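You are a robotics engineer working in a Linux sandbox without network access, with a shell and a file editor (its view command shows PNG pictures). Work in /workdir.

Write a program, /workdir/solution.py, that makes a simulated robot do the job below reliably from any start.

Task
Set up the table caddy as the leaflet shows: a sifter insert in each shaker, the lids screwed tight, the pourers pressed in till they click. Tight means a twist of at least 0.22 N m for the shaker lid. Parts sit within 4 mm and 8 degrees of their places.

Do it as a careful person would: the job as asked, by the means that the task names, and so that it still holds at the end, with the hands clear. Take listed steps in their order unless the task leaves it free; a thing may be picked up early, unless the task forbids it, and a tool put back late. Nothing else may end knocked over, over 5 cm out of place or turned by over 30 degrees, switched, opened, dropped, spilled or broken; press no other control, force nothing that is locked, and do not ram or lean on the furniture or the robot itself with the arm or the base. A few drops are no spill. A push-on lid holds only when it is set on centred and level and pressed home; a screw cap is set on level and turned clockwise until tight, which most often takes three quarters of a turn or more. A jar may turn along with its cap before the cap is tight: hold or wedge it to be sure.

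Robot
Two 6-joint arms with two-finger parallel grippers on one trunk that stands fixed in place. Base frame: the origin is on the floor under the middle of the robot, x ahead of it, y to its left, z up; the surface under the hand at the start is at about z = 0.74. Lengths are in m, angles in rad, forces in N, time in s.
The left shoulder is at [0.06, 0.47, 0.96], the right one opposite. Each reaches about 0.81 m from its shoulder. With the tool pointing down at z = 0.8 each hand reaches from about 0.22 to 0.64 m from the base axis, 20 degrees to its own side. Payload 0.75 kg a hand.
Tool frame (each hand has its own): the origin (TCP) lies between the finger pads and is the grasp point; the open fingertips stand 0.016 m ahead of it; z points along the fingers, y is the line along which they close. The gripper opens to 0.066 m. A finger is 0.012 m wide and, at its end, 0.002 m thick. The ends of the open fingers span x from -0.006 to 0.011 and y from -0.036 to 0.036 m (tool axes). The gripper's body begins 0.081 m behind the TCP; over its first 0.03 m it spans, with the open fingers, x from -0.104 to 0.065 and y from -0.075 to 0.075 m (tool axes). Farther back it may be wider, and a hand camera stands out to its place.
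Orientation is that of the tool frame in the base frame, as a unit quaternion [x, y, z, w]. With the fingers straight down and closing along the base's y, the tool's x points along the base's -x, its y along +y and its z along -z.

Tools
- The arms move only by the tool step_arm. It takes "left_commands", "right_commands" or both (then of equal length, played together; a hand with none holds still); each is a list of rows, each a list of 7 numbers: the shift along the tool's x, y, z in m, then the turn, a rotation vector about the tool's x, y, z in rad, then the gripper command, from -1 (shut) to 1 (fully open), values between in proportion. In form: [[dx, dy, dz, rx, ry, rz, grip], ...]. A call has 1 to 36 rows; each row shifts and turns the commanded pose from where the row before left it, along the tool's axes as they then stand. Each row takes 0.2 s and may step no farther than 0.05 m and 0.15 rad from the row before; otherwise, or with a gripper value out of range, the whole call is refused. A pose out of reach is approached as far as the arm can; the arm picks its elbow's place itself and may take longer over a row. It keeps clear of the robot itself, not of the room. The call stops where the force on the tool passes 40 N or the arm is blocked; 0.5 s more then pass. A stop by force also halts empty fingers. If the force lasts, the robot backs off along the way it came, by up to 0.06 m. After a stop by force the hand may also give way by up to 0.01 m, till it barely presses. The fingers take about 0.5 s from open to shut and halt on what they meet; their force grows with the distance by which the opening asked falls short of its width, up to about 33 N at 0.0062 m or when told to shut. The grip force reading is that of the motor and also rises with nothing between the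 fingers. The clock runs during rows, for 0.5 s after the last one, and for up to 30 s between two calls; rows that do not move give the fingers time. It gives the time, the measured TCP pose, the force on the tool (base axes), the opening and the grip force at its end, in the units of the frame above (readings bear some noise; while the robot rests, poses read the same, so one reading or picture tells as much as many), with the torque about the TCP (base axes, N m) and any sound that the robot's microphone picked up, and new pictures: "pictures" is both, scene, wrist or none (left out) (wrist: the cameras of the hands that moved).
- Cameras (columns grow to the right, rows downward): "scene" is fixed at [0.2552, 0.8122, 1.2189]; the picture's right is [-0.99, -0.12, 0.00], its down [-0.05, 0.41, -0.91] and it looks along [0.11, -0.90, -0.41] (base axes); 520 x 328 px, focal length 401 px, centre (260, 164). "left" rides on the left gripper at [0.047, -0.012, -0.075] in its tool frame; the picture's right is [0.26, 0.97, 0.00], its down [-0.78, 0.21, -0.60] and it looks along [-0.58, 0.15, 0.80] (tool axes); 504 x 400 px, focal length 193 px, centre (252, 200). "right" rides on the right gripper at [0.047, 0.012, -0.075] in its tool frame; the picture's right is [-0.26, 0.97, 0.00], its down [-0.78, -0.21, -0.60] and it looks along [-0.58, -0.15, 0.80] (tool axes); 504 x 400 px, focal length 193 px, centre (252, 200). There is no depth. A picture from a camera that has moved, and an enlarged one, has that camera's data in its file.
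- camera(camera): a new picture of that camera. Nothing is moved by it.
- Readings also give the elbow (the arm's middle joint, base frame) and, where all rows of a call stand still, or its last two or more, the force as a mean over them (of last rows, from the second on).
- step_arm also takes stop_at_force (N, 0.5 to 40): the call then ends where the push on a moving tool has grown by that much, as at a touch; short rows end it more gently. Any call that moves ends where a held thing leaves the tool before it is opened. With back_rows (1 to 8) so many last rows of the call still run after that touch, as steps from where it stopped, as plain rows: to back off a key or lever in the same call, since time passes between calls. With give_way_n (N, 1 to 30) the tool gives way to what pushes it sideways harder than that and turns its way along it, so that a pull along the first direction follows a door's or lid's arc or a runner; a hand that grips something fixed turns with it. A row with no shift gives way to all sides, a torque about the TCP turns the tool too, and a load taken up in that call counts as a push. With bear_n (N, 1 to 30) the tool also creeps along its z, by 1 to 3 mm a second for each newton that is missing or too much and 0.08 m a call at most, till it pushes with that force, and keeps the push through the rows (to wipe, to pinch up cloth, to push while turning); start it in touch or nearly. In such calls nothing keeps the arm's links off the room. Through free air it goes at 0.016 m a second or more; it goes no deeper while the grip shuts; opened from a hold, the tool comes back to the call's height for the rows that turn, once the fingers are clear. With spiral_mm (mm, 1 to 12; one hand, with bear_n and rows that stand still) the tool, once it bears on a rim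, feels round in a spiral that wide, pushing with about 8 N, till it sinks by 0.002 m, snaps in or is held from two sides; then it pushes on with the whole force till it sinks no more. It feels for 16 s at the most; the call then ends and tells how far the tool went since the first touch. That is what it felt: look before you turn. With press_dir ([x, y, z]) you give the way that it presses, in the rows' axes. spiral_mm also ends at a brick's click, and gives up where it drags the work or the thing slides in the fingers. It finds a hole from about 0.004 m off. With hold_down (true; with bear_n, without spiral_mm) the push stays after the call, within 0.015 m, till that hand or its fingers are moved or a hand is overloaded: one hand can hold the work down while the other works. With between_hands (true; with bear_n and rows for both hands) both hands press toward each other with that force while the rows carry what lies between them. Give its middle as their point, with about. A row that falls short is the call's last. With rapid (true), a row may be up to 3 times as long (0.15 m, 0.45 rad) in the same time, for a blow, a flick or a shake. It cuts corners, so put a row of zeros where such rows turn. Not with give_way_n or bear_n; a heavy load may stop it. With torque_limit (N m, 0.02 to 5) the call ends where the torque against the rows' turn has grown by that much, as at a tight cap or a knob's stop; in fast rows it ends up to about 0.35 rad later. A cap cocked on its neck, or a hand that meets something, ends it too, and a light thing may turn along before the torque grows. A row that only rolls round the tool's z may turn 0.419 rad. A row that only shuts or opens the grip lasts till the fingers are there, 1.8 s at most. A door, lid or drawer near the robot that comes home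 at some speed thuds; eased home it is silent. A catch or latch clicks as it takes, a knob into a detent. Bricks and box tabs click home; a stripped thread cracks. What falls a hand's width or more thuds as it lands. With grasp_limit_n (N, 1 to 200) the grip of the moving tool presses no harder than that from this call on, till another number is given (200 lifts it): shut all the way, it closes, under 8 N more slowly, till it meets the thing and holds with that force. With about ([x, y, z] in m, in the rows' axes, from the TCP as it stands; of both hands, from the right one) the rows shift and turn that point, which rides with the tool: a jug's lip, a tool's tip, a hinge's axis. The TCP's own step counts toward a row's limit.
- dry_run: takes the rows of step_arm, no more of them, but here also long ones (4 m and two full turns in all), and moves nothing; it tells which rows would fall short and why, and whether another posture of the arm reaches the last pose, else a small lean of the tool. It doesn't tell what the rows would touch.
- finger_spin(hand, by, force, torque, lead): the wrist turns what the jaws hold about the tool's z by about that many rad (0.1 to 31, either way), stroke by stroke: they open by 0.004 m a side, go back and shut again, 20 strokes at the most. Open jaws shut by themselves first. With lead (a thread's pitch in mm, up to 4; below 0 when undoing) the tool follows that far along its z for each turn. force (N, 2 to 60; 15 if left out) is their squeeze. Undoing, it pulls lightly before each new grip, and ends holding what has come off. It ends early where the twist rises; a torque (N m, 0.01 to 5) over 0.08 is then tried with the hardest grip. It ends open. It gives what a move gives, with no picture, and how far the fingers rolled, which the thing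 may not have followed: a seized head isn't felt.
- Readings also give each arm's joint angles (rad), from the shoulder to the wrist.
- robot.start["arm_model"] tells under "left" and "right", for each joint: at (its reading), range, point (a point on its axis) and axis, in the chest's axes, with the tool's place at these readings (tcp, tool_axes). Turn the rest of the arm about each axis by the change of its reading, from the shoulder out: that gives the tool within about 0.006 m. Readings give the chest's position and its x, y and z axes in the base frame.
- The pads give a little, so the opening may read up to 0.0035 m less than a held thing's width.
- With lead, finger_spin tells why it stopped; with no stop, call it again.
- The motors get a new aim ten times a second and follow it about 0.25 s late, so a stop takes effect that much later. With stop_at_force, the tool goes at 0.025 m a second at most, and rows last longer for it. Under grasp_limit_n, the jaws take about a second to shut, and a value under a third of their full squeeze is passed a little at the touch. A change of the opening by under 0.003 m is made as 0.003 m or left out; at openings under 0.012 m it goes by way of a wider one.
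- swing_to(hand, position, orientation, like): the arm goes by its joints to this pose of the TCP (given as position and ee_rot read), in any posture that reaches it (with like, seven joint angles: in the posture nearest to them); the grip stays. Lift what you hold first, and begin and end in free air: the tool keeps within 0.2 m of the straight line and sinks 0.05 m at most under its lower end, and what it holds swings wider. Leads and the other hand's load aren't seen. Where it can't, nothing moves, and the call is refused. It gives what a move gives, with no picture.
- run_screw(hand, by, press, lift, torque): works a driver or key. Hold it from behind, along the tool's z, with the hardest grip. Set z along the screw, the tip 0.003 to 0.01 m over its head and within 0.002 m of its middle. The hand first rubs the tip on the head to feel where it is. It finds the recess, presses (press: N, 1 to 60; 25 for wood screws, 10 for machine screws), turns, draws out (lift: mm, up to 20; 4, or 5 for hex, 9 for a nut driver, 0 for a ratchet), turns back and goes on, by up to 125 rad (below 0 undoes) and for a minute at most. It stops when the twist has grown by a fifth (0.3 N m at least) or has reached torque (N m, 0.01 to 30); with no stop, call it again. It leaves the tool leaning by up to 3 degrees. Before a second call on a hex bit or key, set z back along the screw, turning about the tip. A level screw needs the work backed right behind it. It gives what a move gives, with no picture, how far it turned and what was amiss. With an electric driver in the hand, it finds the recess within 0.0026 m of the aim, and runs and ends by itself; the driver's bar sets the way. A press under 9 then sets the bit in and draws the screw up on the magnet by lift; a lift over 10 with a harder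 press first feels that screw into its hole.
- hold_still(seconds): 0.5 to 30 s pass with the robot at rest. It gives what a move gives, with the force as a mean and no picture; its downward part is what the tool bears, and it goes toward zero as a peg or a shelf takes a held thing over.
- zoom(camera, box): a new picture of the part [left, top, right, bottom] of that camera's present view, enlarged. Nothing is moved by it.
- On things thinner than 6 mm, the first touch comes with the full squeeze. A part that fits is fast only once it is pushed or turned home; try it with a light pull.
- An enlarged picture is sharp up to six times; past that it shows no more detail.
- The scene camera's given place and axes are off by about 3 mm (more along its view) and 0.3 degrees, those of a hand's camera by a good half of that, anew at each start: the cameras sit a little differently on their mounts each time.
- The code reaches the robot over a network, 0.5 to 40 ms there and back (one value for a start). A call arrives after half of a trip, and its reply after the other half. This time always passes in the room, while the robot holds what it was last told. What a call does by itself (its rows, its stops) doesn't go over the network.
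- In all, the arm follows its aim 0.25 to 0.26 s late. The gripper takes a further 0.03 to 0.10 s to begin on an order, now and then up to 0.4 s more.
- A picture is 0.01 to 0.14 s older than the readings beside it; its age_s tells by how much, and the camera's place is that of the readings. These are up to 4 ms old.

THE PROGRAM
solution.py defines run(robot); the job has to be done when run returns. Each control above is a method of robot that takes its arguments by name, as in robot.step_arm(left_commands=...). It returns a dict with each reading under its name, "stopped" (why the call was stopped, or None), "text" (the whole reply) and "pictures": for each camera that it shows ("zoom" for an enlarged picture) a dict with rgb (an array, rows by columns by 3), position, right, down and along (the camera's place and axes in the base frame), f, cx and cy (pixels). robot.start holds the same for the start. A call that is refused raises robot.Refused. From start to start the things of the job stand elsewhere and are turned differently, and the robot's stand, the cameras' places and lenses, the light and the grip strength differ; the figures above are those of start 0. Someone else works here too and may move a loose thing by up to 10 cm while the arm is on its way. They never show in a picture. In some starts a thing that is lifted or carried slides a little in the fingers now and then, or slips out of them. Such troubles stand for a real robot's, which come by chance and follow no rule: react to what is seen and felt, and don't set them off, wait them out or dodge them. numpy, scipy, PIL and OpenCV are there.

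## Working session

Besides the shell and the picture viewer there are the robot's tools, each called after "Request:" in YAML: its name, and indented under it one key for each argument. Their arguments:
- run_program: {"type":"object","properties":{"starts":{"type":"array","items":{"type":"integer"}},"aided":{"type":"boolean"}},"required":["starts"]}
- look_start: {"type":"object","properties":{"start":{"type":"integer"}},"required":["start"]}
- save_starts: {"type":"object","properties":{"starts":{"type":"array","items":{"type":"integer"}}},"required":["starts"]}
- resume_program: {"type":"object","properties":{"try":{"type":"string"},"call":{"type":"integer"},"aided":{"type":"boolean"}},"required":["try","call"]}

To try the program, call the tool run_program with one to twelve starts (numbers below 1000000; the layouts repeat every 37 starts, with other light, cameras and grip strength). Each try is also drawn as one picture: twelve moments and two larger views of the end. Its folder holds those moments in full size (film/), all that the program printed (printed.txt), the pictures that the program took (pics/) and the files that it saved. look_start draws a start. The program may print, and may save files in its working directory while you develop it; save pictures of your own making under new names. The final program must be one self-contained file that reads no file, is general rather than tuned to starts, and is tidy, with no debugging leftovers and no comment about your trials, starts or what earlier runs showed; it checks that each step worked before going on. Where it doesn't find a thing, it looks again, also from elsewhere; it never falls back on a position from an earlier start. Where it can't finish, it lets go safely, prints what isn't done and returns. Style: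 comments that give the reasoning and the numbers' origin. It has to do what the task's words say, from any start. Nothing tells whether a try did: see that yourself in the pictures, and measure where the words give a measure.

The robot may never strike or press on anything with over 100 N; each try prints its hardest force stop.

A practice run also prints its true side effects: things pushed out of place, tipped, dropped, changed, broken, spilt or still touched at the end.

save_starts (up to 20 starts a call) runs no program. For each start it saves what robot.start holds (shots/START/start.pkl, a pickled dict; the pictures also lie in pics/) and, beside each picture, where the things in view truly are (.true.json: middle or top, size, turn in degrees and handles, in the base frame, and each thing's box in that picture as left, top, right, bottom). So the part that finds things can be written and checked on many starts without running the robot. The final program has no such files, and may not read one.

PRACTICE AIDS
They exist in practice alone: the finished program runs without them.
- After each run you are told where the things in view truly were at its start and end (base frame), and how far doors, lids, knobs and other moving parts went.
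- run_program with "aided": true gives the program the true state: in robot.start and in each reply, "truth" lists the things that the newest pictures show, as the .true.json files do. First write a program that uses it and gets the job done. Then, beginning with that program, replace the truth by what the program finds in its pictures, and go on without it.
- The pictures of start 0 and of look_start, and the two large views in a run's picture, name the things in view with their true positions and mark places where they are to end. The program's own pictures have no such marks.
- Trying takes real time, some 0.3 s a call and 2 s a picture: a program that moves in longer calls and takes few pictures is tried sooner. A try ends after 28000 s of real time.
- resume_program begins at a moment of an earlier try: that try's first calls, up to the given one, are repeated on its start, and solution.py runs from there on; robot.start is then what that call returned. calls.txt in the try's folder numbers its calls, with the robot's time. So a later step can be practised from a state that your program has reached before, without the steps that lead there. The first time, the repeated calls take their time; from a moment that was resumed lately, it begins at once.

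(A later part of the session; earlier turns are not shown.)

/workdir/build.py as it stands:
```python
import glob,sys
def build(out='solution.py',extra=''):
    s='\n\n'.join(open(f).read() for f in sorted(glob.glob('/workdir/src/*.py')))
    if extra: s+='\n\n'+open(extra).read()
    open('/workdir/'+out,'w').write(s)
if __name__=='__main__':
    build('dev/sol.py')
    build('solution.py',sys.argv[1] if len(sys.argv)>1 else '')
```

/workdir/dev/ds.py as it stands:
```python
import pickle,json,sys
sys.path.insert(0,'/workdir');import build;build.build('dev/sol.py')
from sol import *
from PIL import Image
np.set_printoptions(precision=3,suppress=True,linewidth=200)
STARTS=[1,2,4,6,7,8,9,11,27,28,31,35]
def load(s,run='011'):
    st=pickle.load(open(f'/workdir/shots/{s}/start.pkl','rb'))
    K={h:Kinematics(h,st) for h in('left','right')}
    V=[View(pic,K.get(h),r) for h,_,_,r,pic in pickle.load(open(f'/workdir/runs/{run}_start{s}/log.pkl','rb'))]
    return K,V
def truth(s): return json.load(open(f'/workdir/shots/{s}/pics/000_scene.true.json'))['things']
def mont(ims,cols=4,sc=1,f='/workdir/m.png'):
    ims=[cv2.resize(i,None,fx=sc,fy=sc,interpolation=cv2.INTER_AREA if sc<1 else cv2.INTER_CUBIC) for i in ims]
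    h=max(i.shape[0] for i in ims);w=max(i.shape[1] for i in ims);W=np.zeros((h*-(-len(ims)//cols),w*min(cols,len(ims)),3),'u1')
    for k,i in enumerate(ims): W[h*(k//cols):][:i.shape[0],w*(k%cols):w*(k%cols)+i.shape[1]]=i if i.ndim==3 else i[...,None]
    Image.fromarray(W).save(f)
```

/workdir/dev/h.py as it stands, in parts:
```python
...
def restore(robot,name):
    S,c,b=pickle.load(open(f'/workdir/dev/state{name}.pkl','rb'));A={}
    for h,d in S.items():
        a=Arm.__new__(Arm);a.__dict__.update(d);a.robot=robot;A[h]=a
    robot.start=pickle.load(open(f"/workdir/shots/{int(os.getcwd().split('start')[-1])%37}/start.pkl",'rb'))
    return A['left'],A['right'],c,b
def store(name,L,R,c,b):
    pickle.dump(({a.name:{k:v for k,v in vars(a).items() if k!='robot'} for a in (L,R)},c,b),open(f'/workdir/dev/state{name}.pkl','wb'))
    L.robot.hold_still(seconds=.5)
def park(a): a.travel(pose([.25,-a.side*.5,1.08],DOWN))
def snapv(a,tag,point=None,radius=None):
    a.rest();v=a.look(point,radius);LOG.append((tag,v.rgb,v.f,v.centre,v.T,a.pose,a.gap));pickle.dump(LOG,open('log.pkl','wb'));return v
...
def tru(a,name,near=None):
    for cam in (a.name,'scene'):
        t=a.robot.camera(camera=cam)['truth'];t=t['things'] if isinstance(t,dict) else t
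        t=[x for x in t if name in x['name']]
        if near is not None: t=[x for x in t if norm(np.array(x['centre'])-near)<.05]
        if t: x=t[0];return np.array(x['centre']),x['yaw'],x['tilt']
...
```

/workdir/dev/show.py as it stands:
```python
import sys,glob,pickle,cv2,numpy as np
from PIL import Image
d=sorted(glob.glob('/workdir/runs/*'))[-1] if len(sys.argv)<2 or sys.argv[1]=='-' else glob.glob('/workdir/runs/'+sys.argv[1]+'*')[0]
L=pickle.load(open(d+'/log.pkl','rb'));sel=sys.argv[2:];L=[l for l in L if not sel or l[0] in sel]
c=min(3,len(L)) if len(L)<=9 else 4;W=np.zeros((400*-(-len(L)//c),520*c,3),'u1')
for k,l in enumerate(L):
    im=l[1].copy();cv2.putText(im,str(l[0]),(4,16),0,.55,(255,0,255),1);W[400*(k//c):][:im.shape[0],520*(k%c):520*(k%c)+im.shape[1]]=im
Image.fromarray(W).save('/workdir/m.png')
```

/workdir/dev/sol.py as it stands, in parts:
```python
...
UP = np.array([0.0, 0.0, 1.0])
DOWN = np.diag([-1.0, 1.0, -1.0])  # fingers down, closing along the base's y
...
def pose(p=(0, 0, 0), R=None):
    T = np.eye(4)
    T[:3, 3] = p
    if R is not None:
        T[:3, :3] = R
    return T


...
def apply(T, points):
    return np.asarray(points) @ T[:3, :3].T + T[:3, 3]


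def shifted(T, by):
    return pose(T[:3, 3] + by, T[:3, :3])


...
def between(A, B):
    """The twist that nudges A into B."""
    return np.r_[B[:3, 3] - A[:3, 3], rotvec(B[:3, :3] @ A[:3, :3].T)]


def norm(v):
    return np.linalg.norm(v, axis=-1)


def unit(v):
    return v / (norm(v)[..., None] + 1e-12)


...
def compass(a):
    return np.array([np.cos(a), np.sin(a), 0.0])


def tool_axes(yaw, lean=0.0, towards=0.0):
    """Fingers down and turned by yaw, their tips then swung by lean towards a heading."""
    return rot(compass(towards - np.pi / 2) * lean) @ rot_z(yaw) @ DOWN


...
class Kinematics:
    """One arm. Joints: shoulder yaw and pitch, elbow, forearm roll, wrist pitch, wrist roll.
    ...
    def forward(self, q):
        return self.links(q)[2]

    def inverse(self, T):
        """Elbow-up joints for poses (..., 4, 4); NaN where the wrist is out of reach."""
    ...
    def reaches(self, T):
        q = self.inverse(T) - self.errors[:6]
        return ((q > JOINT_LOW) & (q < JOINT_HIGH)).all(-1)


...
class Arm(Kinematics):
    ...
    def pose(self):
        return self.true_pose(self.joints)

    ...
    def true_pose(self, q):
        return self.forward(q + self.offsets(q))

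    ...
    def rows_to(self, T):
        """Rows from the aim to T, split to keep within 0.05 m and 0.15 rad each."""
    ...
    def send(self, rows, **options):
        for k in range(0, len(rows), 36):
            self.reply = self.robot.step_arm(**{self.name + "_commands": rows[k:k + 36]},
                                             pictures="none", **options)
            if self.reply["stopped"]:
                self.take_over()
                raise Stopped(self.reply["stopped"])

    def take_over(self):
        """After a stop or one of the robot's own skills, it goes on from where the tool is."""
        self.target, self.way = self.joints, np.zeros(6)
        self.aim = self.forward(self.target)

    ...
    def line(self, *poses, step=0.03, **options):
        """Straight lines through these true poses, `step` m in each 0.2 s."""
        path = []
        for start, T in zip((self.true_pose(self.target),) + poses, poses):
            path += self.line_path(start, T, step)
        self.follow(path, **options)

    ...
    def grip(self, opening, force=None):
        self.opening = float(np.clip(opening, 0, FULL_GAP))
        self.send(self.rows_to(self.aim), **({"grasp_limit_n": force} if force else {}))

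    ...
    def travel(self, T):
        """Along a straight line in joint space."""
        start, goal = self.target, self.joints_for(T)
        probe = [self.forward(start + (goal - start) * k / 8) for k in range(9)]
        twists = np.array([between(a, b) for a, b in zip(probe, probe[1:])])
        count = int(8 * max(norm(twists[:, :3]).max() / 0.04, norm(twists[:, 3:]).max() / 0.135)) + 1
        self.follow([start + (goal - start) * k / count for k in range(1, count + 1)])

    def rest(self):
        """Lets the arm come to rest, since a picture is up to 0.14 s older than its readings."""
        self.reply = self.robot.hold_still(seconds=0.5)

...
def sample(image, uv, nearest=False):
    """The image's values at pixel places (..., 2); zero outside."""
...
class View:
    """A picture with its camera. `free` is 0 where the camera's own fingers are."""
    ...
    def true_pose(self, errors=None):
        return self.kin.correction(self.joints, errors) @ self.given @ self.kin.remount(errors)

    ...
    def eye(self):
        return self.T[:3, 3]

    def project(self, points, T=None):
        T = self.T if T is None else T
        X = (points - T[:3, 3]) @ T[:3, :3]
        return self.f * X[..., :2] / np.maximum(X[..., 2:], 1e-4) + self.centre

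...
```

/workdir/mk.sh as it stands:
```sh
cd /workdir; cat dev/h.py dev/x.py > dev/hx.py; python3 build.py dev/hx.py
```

Request:
resume_program:
  try: "013_start5"
  call: 71
  aided: true

```text
start 5: the program ran to its end; ended at 126 s after 45 calls; force stops 0; side effects: caddy jar1 is still touched; picture: runs/014_start5/film.png
truly, at the start (base frame, m): wooden caddy block middle [0.475, -0.12, 0.768], turned -90.0 degrees; chilli flakes shaker middle [0.545, 0.207, 0.793], turned -90.0 degrees; sifter insert middle [0.397, 0.196, 0.76], turned -77.0 degrees; oregano shaker middle [0.533, 0.068, 0.793], turned 95.0 degrees; sifter insert middle [0.465, 0.071, 0.76], turned -90.0 degrees; hard cheese shaker middle [0.545, 0.275, 0.793], turned -90.0 degrees; sifter insert middle [0.363, 0.272, 0.76], turned 127.0 degrees; salt shaker middle [0.57, 0.141, 0.793], turned 177.0 degrees; sifter insert middle [0.465, 0.139, 0.76], turned -90.0 degrees; olive oil cruet middle [0.298, -0.383, 0.815], turned -46.0 degrees; chilli oil cruet middle [0.589, -0.546, 0.815], turned 162.0 degrees; vinegar cruet middle [0.288, -0.504, 0.815], turned 82.0 degrees; toothpick pot middle [0.321, -0.304, 0.785], turned -113.0 degrees; table card middle [0.453, -0.45, 0.808], turned -90.0 degrees; shaker lid middle [0.32, 0.023, 0.764], turned -127.0 degrees; shaker lid middle [0.277, -0.063, 0.761], turned 166.0 degrees
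truly, at the end (base frame, m): wooden caddy block middle [0.475, -0.12, 0.768], turned -90.0 degrees; chilli flakes shaker middle [0.545, 0.207, 0.793], turned -90.0 degrees; oregano shaker middle [0.44, -0.09, 0.821], turned 91.0 degrees; sifter insert middle [0.465, 0.071, 0.76], turned -90.0 degrees; hard cheese shaker middle [0.545, 0.275, 0.793], turned -90.0 degrees; salt shaker middle [0.57, 0.141, 0.793], turned 177.0 degrees; olive oil cruet middle [0.298, -0.383, 0.815], turned -46.0 degrees; chilli oil cruet middle [0.589, -0.546, 0.815], turned 161.0 degrees; vinegar cruet middle [0.288, -0.504, 0.815], turned 81.0 degrees; toothpick pot middle [0.321, -0.304, 0.785], turned -113.0 degrees; table card middle [0.453, -0.45, 0.808], turned -90.0 degrees; shaker lid middle [0.32, 0.023, 0.764], turned -127.0 degrees; shaker lid middle [0.277, -0.063, 0.761], turned 166.0 degrees; shaker lid middle [0.286, 0.246, 0.764], turned 72.0 degrees; shaker lid middle [0.616, 0.276, 0.759], turned 25.0 degrees; pourer middle [0.375, -0.33, 0.791], turned -90.0 degrees
above [0.5272 0.0647 0.9235] err [-2.5 -1.  -2.5] [ 0.4  0.2 -0.1] F [-13.6, 8.9, -0.7] T [0.22, 0.17, -0.09] g 0.0661 0.1
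a2 [0.529  0.0648 0.8549] err [-0.7 -0.9 -1.1] [ 0.3  0.3 -0.3] F [0.7, -0.7, 3.5] T [0.22, 0.17, -0.11] g 0.0661 0.0
at [0.5292 0.0654 0.8039] err [-0.5 -0.3 -2.1] [ 0.2  0.2 -0. ] F [2.2, -1.3, 3.5] T [0.19, 0.19, -0.16] g 0.0661 0.0
settled [0.5289 0.0658 0.8045] err [-0.8  0.1 -1.5] [-0.   0.3 -0.2] F [-2.2, 0.9, -1.6] T [0.0, 0.2, -0.03] g 0.0661 0.2
grip [0.5301 0.066  0.8049] err [ 0.4  0.3 -1.1] [0.  0.1 0. ] F [-4.9, 3.2, 0.5] T [0.0, -0.25, 0.04] g 0.0445 24.1
(array([0.534, 0.068, 0.793]), 95.0, 0)
up [0.5309 0.0651 0.8687] err [ 1.2 -0.6  2.7] [-0.1 -0.5 -0.3] F [2.8, -1.7, -7.8] T [-0.22, -0.13, 0.12] g 0.0445 24.0
(array([0.536, 0.067, 0.857]), 95.0, 1)
over [ 0.4297 -0.0872  0.8808] err [-0.5 -0.4  7.8] [-0.3 -0.6 -0.1] F [-13.9, 17.1, -2.1] T [-0.24, -0.1, 0.05] g 0.0445 24.2
low [ 0.431  -0.0882  0.849 ] err [ 0.7 -1.3 10. ] [-0.7 -0.5 -0.2] F [1.4, -1.4, 3.0] T [0.31, 0.07, -0.08] g 0.0445 24.1
settled [ 0.4304 -0.0867  0.8367] err [ 0.2  0.1 -2.2] [0.1 0.1 0.2] F [3.7, -5.8, -2.2] T [-0.11, -0.08, 0.08] g 0.0445 24.1
(array([ 0.435, -0.085,  0.826]), 90.0, 0) [ 0.4332 -0.0848  0.782 ]
dz0 [ 0.4306 -0.0866  0.8369] err [0.3 0.2 3.9] [ 0.2 -0.   0. ] F [-2.3, 3.1, 0.2] T [0.24, 0.08, -0.1] g 0.0445 23.7
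dz-0.005 [ 0.4317 -0.0872  0.8343] err [ 1.4 -0.4  6.3] [-0.2 -0.4  0.1] F [4.0, -5.7, 1.4] T [0.31, 0.1, -0.06] g 0.0445 23.7
dz-0.01 [ 0.4321 -0.0876  0.8315] err [ 1.8 -0.7  8.5] [-0.4 -0.4  0.2] F [7.9, -8.2, 4.0] T [0.5, 0.04, -0.05] g 0.0445 24.2
dz-0.02 [ 0.4336 -0.0897  0.8313] err [ 3.4 -2.8 18.4] [-1.2 -0.8  0.3] F [3.0, -3.3, 8.7] T [0.52, 0.12, -0.01] g 0.0445 23.9
dz-0.03 [ 0.4347 -0.0918  0.8312] err [ 4.4 -5.  28.3] [-2.1 -0.8  0.7] F [-2.6, 4.5, 13.9] T [0.47, 0.37, -0.11] g 0.0445 23.8
(array([ 0.439, -0.09 ,  0.821]), 91.0, 1)
```

```bash
cd /workdir && python3 dev/show.py
```

```text
(no output)
```

View /workdir/m.png

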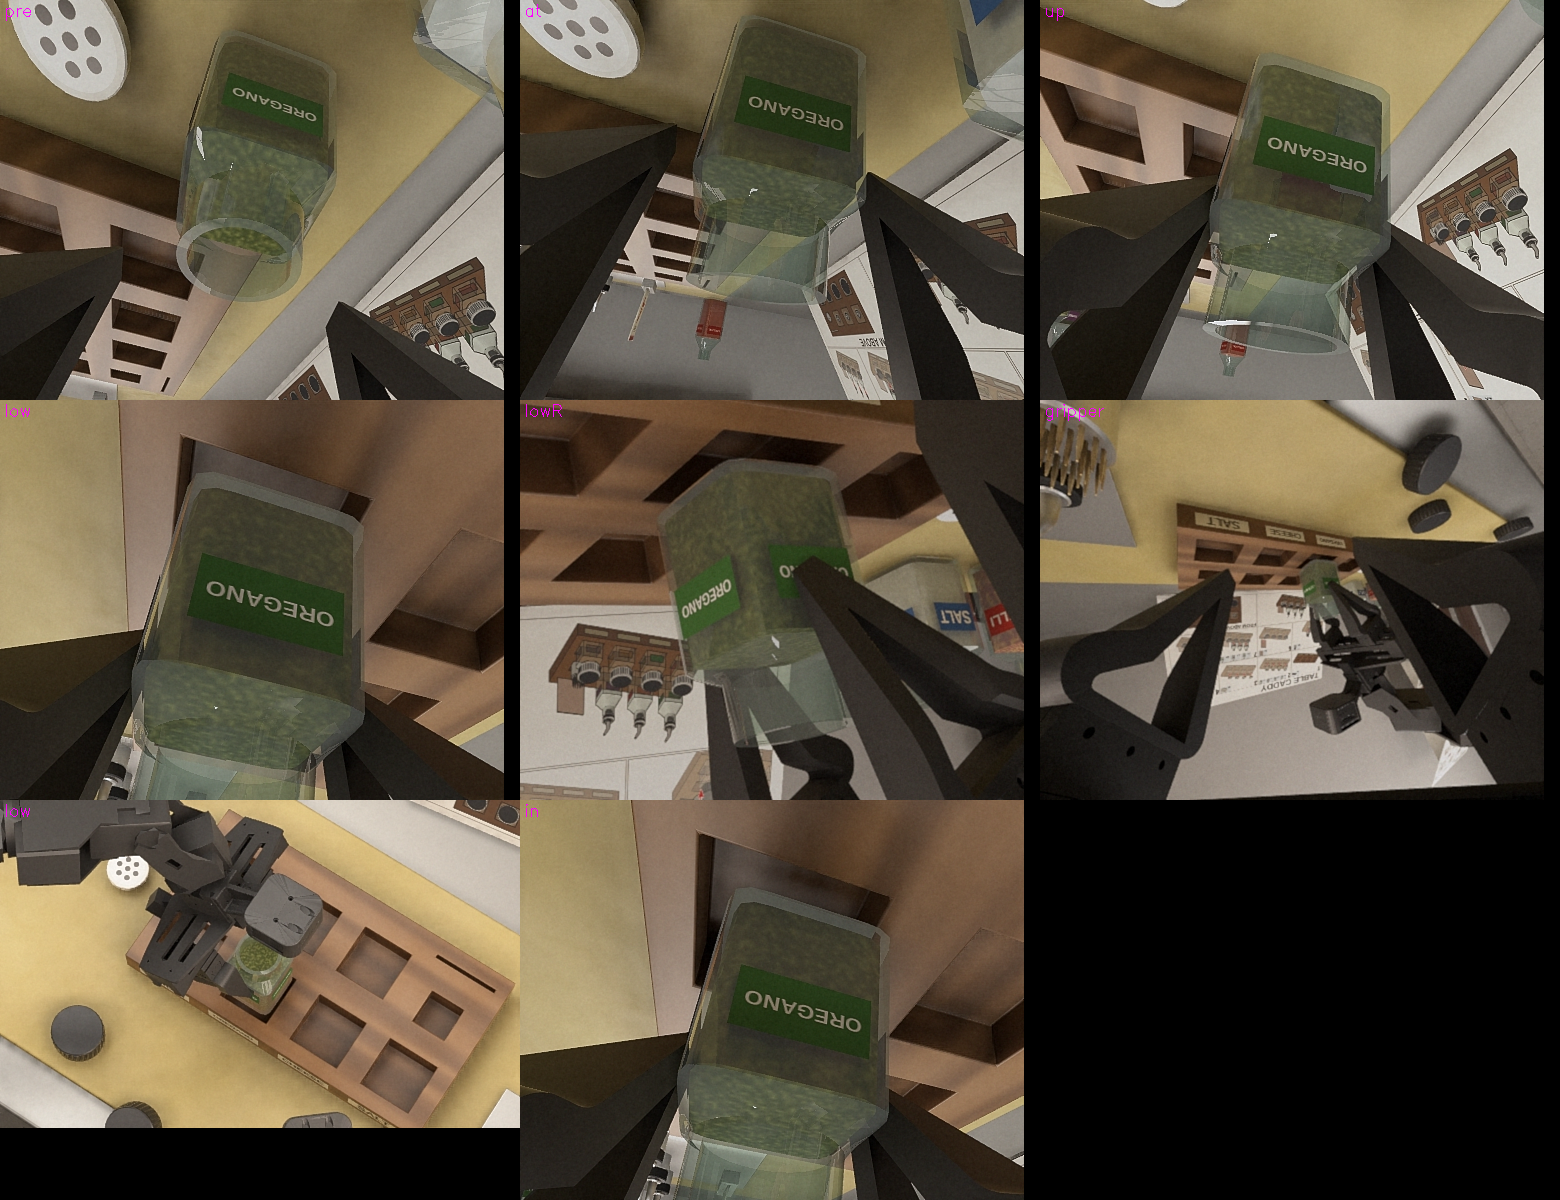

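```bash
cd /workdir && tail -22 runs/014_start5/calls.txt | cut -c1-150; cat > dev/t1.py <<'E'
from ds import *
for s in (0,5):
  st=pickle.load(open(f'/workdir/shots/{s}/start.pkl','rb'))
  L=pickle.load(open(f'/workdir/runs/012_start{s}/log.pkl','rb'))
  for b in range(4):
    B=L[b*24:b*24+24];k=Kinematics(B[0][0],st);tau=[];lag=[]
    for h,qc,q,f,t in B[1:]:
        J=np.array([between(k.forward(q),k.forward(q+1e-5*e))/1e-5 for e in np.eye(6)]).T
        tau.append(J.T@np.r_[f,t]);lag.append(qc-q)
    tau,lag=np.array(tau),np.array(lag)
    print(s,B[0][0],' | '.join('K%5.0f r%5.2f m%5.2f lag0 %5.1f'%(np.std(tau[:,j])/np.std(lag[:,j]),np.corrcoef(tau[:,j],lag[:,j])[0,1],np.ptp(tau[:,j])/2,1e3*np.polyfit(tau[:,j],lag[:,j],1)[1]) for j in range(6)))
E
python3 dev/t1.py
```

```text
95 113.1 s step_arm
96 113.8 s step_arm
97 114.5 s step_arm
98 115.2 s step_arm
99 115.9 s step_arm
100 116.0 s camera
101 117.0 s hold_still
102 117.0 s zoom
103 118.0 s hold_still
104 118.0 s zoom
105 119.1 s hold_still
106 119.1 s camera
107 119.1 s zoom
108 120.1 s hold_still
109 121.0 s step_arm
110 122.0 s step_arm
111 122.9 s step_arm
112 124.0 s step_arm
113 125.1 s step_arm
114 125.1 s camera
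115 126.1 s hold_still
116 126.2 s zoom
0 left K   85 r-0.02 m 0.35 lag0   0.9 | K  123 r-0.96 m 1.89 lag0 -13.2 | K  198 r-0.75 m 1.75 lag0  -5.2 | K   46 r-0.54 m 0.29 lag0  -1.2 | K  140 r-0.58 m 1.07 lag0  -2.4 | K   12 r-0.46 m 0.08 lag0   1.2
0 left K  162 r 0.23 m 0.60 lag0  -1.4 | K  159 r-0.82 m 2.76 lag0 -23.9 | K  144 r-0.15 m 2.97 lag0  -1.5 | K   47 r-0.74 m 0.27 lag0  -0.4 | K  162 r-0.55 m 2.10 lag0  -6.5 | K   24 r-0.41 m 0.09 lag0  -0.3
0 right K   87 r-0.34 m 0.57 lag0   1.1 | K  129 r-0.93 m 1.85 lag0 -14.3 | K  259 r-0.67 m 2.80 lag0  -4.8 | K   52 r-0.83 m 0.43 lag0  -0.7 | K  180 r-0.56 m 1.51 lag0  -3.3 | K   22 r 0.06 m 0.08 lag0   1.4
0 right K  124 r-0.31 m 1.11 lag0   0.6 | K  140 r-0.86 m 2.36 lag0 -18.4 | K  406 r-0.69 m 3.34 lag0  -6.0 | K   24 r-0.15 m 0.16 lag0   1.1 | K  217 r-0.51 m 2.23 lag0  -3.4 | K   17 r-0.47 m 0.10 lag0   0.5
5 left K  105 r-0.12 m 0.43 lag0   0.3 | K  134 r-0.94 m 1.79 lag0 -14.1 | K  236 r-0.54 m 2.12 lag0  -6.2 | K   48 r-0.76 m 0.32 lag0  -0.1 | K  137 r-0.42 m 1.16 lag0  -1.0 | K   12 r-0.70 m 0.08 lag0   0.3
5 left K  116 r-0.26 m 0.50 lag0  -0.4 | K  158 r-0.93 m 2.98 lag0 -17.6 | K  304 r-0.73 m 2.59 lag0  -9.0 | K   54 r-0.70 m 0.30 lag0  -1.0 | K  214 r-0.50 m 1.80 lag0  -1.6 | K   21 r-0.43 m 0.09 lag0  -1.1
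5 right K   80 r-0.18 m 0.54 lag0  -0.6 | K  131 r-0.93 m 1.91 lag0 -14.2 | K  288 r-0.51 m 2.55 lag0  -6.7 | K   60 r-0.54 m 0.26 lag0   0.2 | K  165 r-0.66 m 1.51 lag0  -2.0 | K   10 r-0.48 m 0.05 lag0  -2.4
5 right K   95 r-0.42 m 0.49 lag0  -0.3 | K  144 r-0.87 m 2.64 lag0 -18.3 | K  456 r-0.53 m 3.01 lag0 -10.3 | K   26 r-0.21 m 0.21 lag0   0.7 | K  176 r-0.53 m 2.13 lag0  -1.5 | K   16 r-0.68 m 0.11 lag0   2.1
```

```bash
cd /workdir && cat > dev/x.py <<'E'
def run(robot):
    L,R,c,b=restore(robot,'5b');G,P=pickle.load(open('/workdir/dev/tmp.pkl','rb'));T=P@G
    U=shifted(T,[0,0,-.006]);L.line(U,step=.004);st(L,'touch',U)
    d=(L.aim[:3,:3].T@-UP).tolist()
    L.reply=r=robot.step_arm(left_commands=[[0,0,0,0,0,0,-1.]]*5,bear_n=8,spiral_mm=4,press_dir=d,pictures='none');st(L,'spiral',U);print(r['time'],r['stopped'],tru(L,'oregano'))
    snapv(L,'in',P[:3,3]+[0,0,.02],.05)
    print('aim-q',np.round((L.inverse(L.aim)-L.joints)*1e3))
    L.take_over();L.send(L.rows_to(L.aim));st(L,'zero')
    L.grip(.056);st(L,'open');print(tru(L,'oregano'))
    L.line(shifted(L.pose,[0,0,.08]));st(L,'up');print(tru(L,'oregano'))
    snapv(L,'after',P[:3,3]+[0,0,.02],.05)
    store('5c',L,R,c,b)
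E
sh mk.sh
```

```text
(no output)
```

Request:
resume_program:
  try: "014_start5"
  call: 108
  aided: true

```text
start 5: the program ran to its end; ended at 146 s after 13 calls; force stops 0; side effects: none; picture: runs/015_start5/film.png
truly, at the start (base frame, m): wooden caddy block middle [0.475, -0.12, 0.768], turned -90.0 degrees; chilli flakes shaker middle [0.545, 0.207, 0.793], turned -90.0 degrees; sifter insert middle [0.397, 0.196, 0.76], turned -77.0 degrees; oregano shaker middle [0.533, 0.068, 0.793], turned 95.0 degrees; sifter insert middle [0.465, 0.071, 0.76], turned -90.0 degrees; hard cheese shaker middle [0.545, 0.275, 0.793], turned -90.0 degrees; sifter insert middle [0.363, 0.272, 0.76], turned 127.0 degrees; salt shaker middle [0.57, 0.141, 0.793], turned 177.0 degrees; sifter insert middle [0.465, 0.139, 0.76], turned -90.0 degrees; olive oil cruet middle [0.298, -0.383, 0.815], turned -46.0 degrees; chilli oil cruet middle [0.589, -0.546, 0.815], turned 162.0 degrees; vinegar cruet middle [0.288, -0.504, 0.815], turned 82.0 degrees; toothpick pot middle [0.321, -0.304, 0.785], turned -113.0 degrees; table card middle [0.453, -0.45, 0.808], turned -90.0 degrees; shaker lid middle [0.32, 0.023, 0.764], turned -127.0 degrees; shaker lid middle [0.277, -0.063, 0.761], turned 166.0 degrees
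truly, at the end (base frame, m): wooden caddy block middle [0.475, -0.12, 0.768], turned -90.0 degrees; chilli flakes shaker middle [0.545, 0.207, 0.793], turned -90.0 degrees; sifter insert middle [0.397, 0.196, 0.76], turned -77.0 degrees; oregano shaker middle [0.42, -0.085, 0.805], turned 90.0 degrees; sifter insert middle [0.465, 0.071, 0.76], turned -90.0 degrees; hard cheese shaker middle [0.545, 0.275, 0.793], turned -90.0 degrees; sifter insert middle [0.363, 0.272, 0.76], turned 127.0 degrees; salt shaker middle [0.57, 0.141, 0.793], turned 177.0 degrees; olive oil cruet middle [0.298, -0.383, 0.815], turned -46.0 degrees; chilli oil cruet middle [0.589, -0.546, 0.815], turned 162.0 degrees; vinegar cruet middle [0.288, -0.504, 0.815], turned 82.0 degrees; toothpick pot middle [0.321, -0.304, 0.785], turned -113.0 degrees; table card middle [0.453, -0.45, 0.808], turned -90.0 degrees; shaker lid middle [0.32, 0.023, 0.764], turned -127.0 degrees; shaker lid middle [0.277, -0.063, 0.761], turned 166.0 degrees; shaker lid middle [0.286, 0.246, 0.764], turned 72.0 degrees
touch [ 0.4315 -0.0875  0.8348] err [ 1.2 -0.7  7.8] [-0.3 -0.4  0.1] F [2.8, -3.9, 1.4] T [0.28, 0.12, -0.09] g 0.0445 23.5
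spiral [ 0.4345 -0.0929  0.8315] err [ 4.3 -6.   4.6] [-1.7 -0.6  0.7] F [8.8, -10.2, 9.1] T [0.23, 0.34, -0.17] g 0.0445 24.1 the left tool went since the first touch: [0.0012, -0.0035, 0.0]
139.0 None (array([ 0.439, -0.091,  0.822]), 90.0, 4)
aim-q [  1. -33.  15.   6.  15.  -1.]
zero [ 0.4346 -0.0927  0.8315]  F [7.8, -10.5, 7.5] T [0.18, 0.26, -0.17] g 0.0445 24.0
open [ 0.4334 -0.093   0.8301]  F [8.7, -10.6, 0.7] T [0.25, 0.09, -0.15] g 0.0566 0.4
(array([ 0.434, -0.085,  0.818]), 89.0, 11)
up [ 0.4385 -0.0898  0.9233]  F [-8.8, 9.7, -1.0] T [-0.18, -0.04, 0.04] g 0.0563 0.1
(array([ 0.42 , -0.085,  0.805]), 90.0, 38)
```

```bash
cd /workdir && cat >> dev/h.py <<'E'
def lookat(a,tag,tgt,az,el,dist,r):
    "camera at distance dist from tgt, seen from heading az, elevation el"
    tgt=np.array(tgt,float);cam=tgt+dist*(compass(az)*np.cos(el)+UP*np.sin(el));rng=np.random.default_rng(0)
    Rs=np.array([tool_axes(rng.uniform(-np.pi,np.pi),rng.uniform(0,1.3),rng.uniform(-np.pi,np.pi)) for _ in range(4000)])
    T=np.tile(np.eye(4),(len(Rs),1,1));T[:,:3,:3]=Rs;T[:,:3,3]=cam-Rs@a.mount[:3,3]
    X=np.einsum('j,kji->ki',tgt-cam,Rs@a.mount[:3,:3]);cost=norm(X[:,:2]/np.maximum(X[:,2:],1e-3)-[0,-.5])+9*~a.reaches(T)+9*(T[:,2,3]<tgt[2]+.03)+.1*abs(a.inverse(T)[:,3])
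    k=np.nanargmin(cost)
    if cost[k]>9: print('no view',tag);return
    T=T[k];a.line(shifted(a.true_pose(a.target),UP*max(0,.97-a.pose[2,3])));a.travel(shifted(T,UP*max(0,.97-T[2,3])));a.line(T);return snapv(a,tag,tgt,r)
E
cat > dev/x.py <<'E'
def run(robot):
    L,R,c,b=restore(robot,5);off=np.r_[c[:2,3]-[.475,-.12],0]
    R.travel(pose([.33,-.42,1.0],DOWN));R.rest()
    for p in ([.375,-.33,.79],[.375,-.42,.79],[.375,-.49,.79]):
        v=View(robot.start['pictures']['right']);v.T=R.pose@R.mount;uv=v.project(np.array(p));z=robot.zoom(camera='right',box=np.r_[uv-[50,40],uv+[50,40]].clip(0,399).astype(int).tolist())
        t=z['truth'];t=t['things'] if isinstance(t,dict) else t
        print([(x['name'],x['centre'],x['size'],x['yaw']) for x in t if x['name'][:2] not in('ol','vi','ta','to')])
    snapv(R,'tray',np.array([.41,-.41,.76]),.12)
    lookat(R,'cruet',np.array([.589,-.546,.82])+off,np.radians(162),.5,.19,.07)
    lookat(R,'cruetneck',np.array([.589,-.546,.87])+off,np.radians(162),.6,.13,.025)
    lookat(R,'pot',np.array([.321,-.304,.785])+off,np.radians(110),.55,.15,.04)
    lookat(R,'pourer',np.array([.375,-.33,.80])+off,np.radians(80),.55,.15,.05)
    lookat(R,'cardback',np.array([.453,-.45,.80])+off,np.radians(-20),.8,.17,.06)
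    park(R)
    lookat(L,'shaker',np.array([.545,.275,.795])+off,np.radians(180),.55,.15,.05)
    lookat(L,'insert',np.array([.363,.272,.76])+off,np.radians(120),.5,.14,.025)
    lookat(L,'pocket',apply(c,[-.105,-.042,0]),np.radians(180),1.1,.14,.04)
E
sh mk.sh
```

```text
(no output)
```

Request:
resume_program:
  try: "013_start5"
  call: 71
  aided: true

```text
start 5: the program ran to its end; ended at 150 s after 48 calls; force stops 0; side effects: none; picture: runs/016_start5/film.png
truly, at the start (base frame, m): wooden caddy block middle [0.475, -0.12, 0.768], turned -90.0 degrees; chilli flakes shaker middle [0.545, 0.207, 0.793], turned -90.0 degrees; sifter insert middle [0.397, 0.196, 0.76], turned -77.0 degrees; oregano shaker middle [0.533, 0.068, 0.793], turned 95.0 degrees; sifter insert middle [0.465, 0.071, 0.76], turned -90.0 degrees; hard cheese shaker middle [0.545, 0.275, 0.793], turned -90.0 degrees; sifter insert middle [0.363, 0.272, 0.76], turned 127.0 degrees; salt shaker middle [0.57, 0.141, 0.793], turned 177.0 degrees; sifter insert middle [0.465, 0.139, 0.76], turned -90.0 degrees; olive oil cruet middle [0.298, -0.383, 0.815], turned -46.0 degrees; chilli oil cruet middle [0.589, -0.546, 0.815], turned 162.0 degrees; vinegar cruet middle [0.288, -0.504, 0.815], turned 82.0 degrees; toothpick pot middle [0.321, -0.304, 0.785], turned -113.0 degrees; table card middle [0.453, -0.45, 0.808], turned -90.0 degrees; shaker lid middle [0.32, 0.023, 0.764], turned -127.0 degrees; shaker lid middle [0.277, -0.063, 0.761], turned 166.0 degrees
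truly, at the end (base frame, m): wooden caddy block middle [0.475, -0.12, 0.768], turned -90.0 degrees; chilli flakes shaker middle [0.545, 0.207, 0.793], turned -90.0 degrees; sifter insert middle [0.397, 0.196, 0.76], turned -77.0 degrees; oregano shaker middle [0.533, 0.068, 0.793], turned 95.0 degrees; sifter insert middle [0.465, 0.071, 0.76], turned -90.0 degrees; hard cheese shaker middle [0.545, 0.275, 0.793], turned -90.0 degrees; sifter insert middle [0.363, 0.272, 0.76], turned 127.0 degrees; salt shaker middle [0.57, 0.141, 0.793], turned 177.0 degrees; sifter insert middle [0.465, 0.139, 0.76], turned -90.0 degrees; olive oil cruet middle [0.298, -0.383, 0.815], turned -46.0 degrees; chilli oil cruet middle [0.589, -0.546, 0.815], turned 162.0 degrees; vinegar cruet middle [0.288, -0.504, 0.815], turned 82.0 degrees; toothpick pot middle [0.321, -0.304, 0.785], turned -113.0 degrees; table card middle [0.453, -0.45, 0.808], turned -90.0 degrees; shaker lid middle [0.32, 0.023, 0.764], turned -127.0 degrees; shaker lid middle [0.277, -0.063, 0.761], turned 166.0 degrees
.207, 0.793], [0.045, 0.045, 0.078], -90.0), ('sifter insert', [0.397, 0.196, 0.76], [0.036, 0.036, 0.013], -77.0), ('oregano shaker', [0.533, 0.068, 0.793], [0.045, 0.045, 0.078], 95.0), ('sifter insert', [0.465, 0.071, 0.76], [0.036, 0.036, 0.013], -90.0), ('hard cheese shaker', [0.545, 0.275, 0.793], [0.045, 0.045, 0.078], -90.0), ('sifter insert', [0.363, 0.272, 0.76], [0.036, 0.036, 0.013], 127.0), ('salt shaker', [0.57, 0.141, 0.793], [0.045, 0.045, 0.078], 177.0), ('sifter insert', [0.465, 0.139, 0.76], [0.036, 0.036, 0.013], -90.0), ('chilli oil cruet', [0.589, -0.546, 0.815], [0.045, 0.045, 0.122], 162.0), ('shaker lid', [0.32, 0.023, 0.764], [0.046, 0.046, 0.02], -127.0), ('shaker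 lid', [0.277, -0.063, 0.761], [0.046, 0.046, 0.02], 166.0)]
[('wooden caddy block', [0.475, -0.12, 0.768], [0.29, 0.16, 0.028], -90.0), ('chilli flakes shaker', [0.545, 0.207, 0.793], [0.045, 0.045, 0.078], -90.0), ('sifter insert', [0.397, 0.196, 0.76], [0.036, 0.036, 0.013], -77.0), ('oregano shaker', [0.533, 0.068, 0.793], [0.045, 0.045, 0.078], 95.0), ('sifter insert', [0.465, 0.071, 0.76], [0.036, 0.036, 0.013], -90.0), ('hard cheese shaker', [0.545, 0.275, 0.793], [0.045, 0.045, 0.078], -90.0), ('sifter insert', [0.363, 0.272, 0.76], [0.036, 0.036, 0.013], 127.0), ('salt shaker', [0.57, 0.141, 0.793], [0.045, 0.045, 0.078], 177.0), ('sifter insert', [0.465, 0.139, 0.76], [0.036, 0.036, 0.013], -90.0), ('chilli oil cruet', [0.589, -0.546, 0.815], [0.045, 0.045, 0.122], 162.0), ('shaker lid', [0.32, 0.023, 0.764], [0.046, 0.046, 0.02], -127.0), ('shaker lid', [0.277, -0.063, 0.761], [0.046, 0.046, 0.02], 166.0)]
[('wooden caddy block', [0.475, -0.12, 0.768], [0.29, 0.16, 0.028], -90.0), ('chilli flakes shaker', [0.545, 0.207, 0.793], [0.045, 0.045, 0.078], -90.0), ('sifter insert', [0.397, 0.196, 0.76], [0.036, 0.036, 0.013], -77.0), ('oregano shaker', [0.533, 0.068, 0.793], [0.045, 0.045, 0.078], 95.0), ('sifter insert', [0.465, 0.071, 0.76], [0.036, 0.036, 0.013], -90.0), ('hard cheese shaker', [0.545, 0.275, 0.793], [0.045, 0.045, 0.078], -90.0), ('sifter insert', [0.363, 0.272, 0.76], [0.036, 0.036, 0.013], 127.0), ('salt shaker', [0.57, 0.141, 0.793], [0.045, 0.045, 0.078], 177.0), ('sifter insert', [0.465, 0.139, 0.76], [0.036, 0.036, 0.013], -90.0), ('chilli oil cruet', [0.589, -0.546, 0.815], [0.045, 0.045, 0.122], 162.0), ('shaker lid', [0.32, 0.023, 0.764], [0.046, 0.046, 0.02], -127.0), ('shaker lid', [0.277, -0.063, 0.761], [0.046, 0.046, 0.02], 166.0)]
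```

```bash
cd /workdir && python3 dev/show.py
```

```text
(no output)
```

View /workdir/m.png

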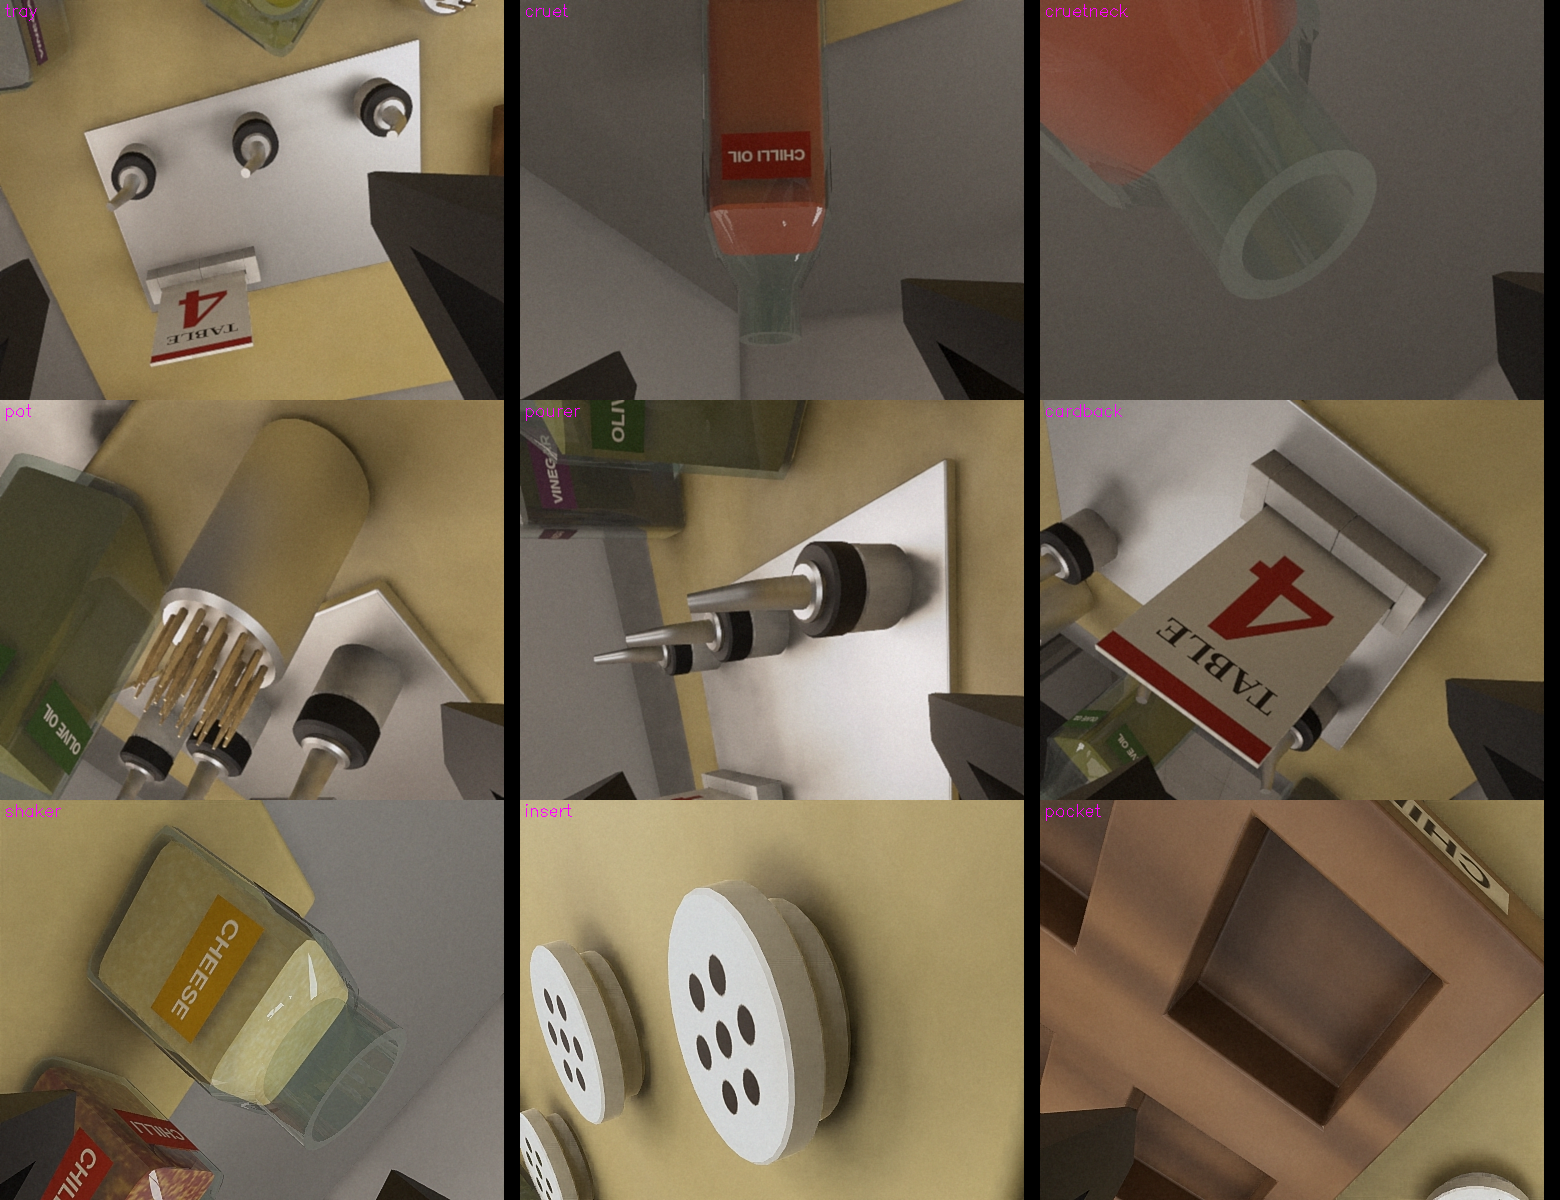

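```bash
cd /workdir
cat > dev/meas.py <<'E'
from ds import *
def getv(run,tag,k=0):
    l=[l for l in pickle.load(open(glob.glob(f'/workdir/runs/{run}*/log.pkl')[0],'rb')) if l[0]==tag][k]
    v=View.__new__(View);v.rgb,v.f,v.centre,v.T=l[1:5];v.kin=None;v.free=np.ones(v.rgb.shape[:2],'u1');v.tool,v.gap=l[5:7];return v
import glob
def rect(v,o,ex,ey,xr,yr,sc=8):
    xs=np.arange(xr[0],xr[1],1/sc);ys=np.arange(yr[1],yr[0],-1/sc)
    P=o+(xs[None,:,None]*ex+ys[:,None,None]*ey)*1e-3
    im=sample(v.rgb,v.project(P)).astype(float);im=(255*(im/np.percentile(im,99)).clip(0,1)**.8).astype('u1').copy()
    for x in range(xr[0],xr[1]):
        for y in range(yr[0]+1,yr[1]+1):
            if x%5==0 and y%5==0: cv2.circle(im,((x-xr[0])*sc,(yr[1]-y)*sc),1,(255,0,255) if x%10==0 and y%10==0 else (0,255,255),-1)
    for x in range(xr[0],xr[1]):
        if x%10==0: cv2.putText(im,str(x),((x-xr[0])*sc-8,12),0,.4,(255,255,255))
    for y in range(yr[0],yr[1]):
        if y%10==0: cv2.putText(im,str(y),(0,(yr[1]-y)*sc+4),0,.4,(255,255,255))
    return im
E
cat > dev/t1.py <<'E'
from meas import *
c=pickle.load(open('state5.pkl','rb'))[1];off=np.r_[c[:2,3]-[.475,-.12],0];ims=[]
def face(tag,p,az,d,xr,yr,sc):
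    v=getv('016',tag);p=np.array(p)+off
    n=compass(az) if az is not None else unit((v.eye-p)*[1,1,0])
    ims.append(rect(v,p+n*d,np.cross(UP,n),UP,xr,yr,sc))
face('shaker',[.545,.275,.754],np.pi,.0225,(-32,32),(-5,85),7)
face('shaker',[.545,.275,.754],np.pi,0,(-32,32),(-5,85),7)
face('cruet',[.589,-.546,.754],np.radians(162),.0225,(-32,32),(-5,130),5)
face('cruet',[.589,-.546,.754],np.radians(162),0,(-32,32),(-5,130),5)
face('pot',[.321,-.304,.754],None,0,(-30,30),(-15,75),7)
face('pourer',[.375,-.33,.754],None,0,(-25,25),(-5,80),7)
face('insert',[.363,.272,.754],None,0,(-25,25),(-15,30),9)
face('cardback',[.453,-.45,.754],0,0,(-35,35),(-5,110),5)
mont(ims,4,1)
E
cd dev; python3 t1.py
```

```text
(no output)
```

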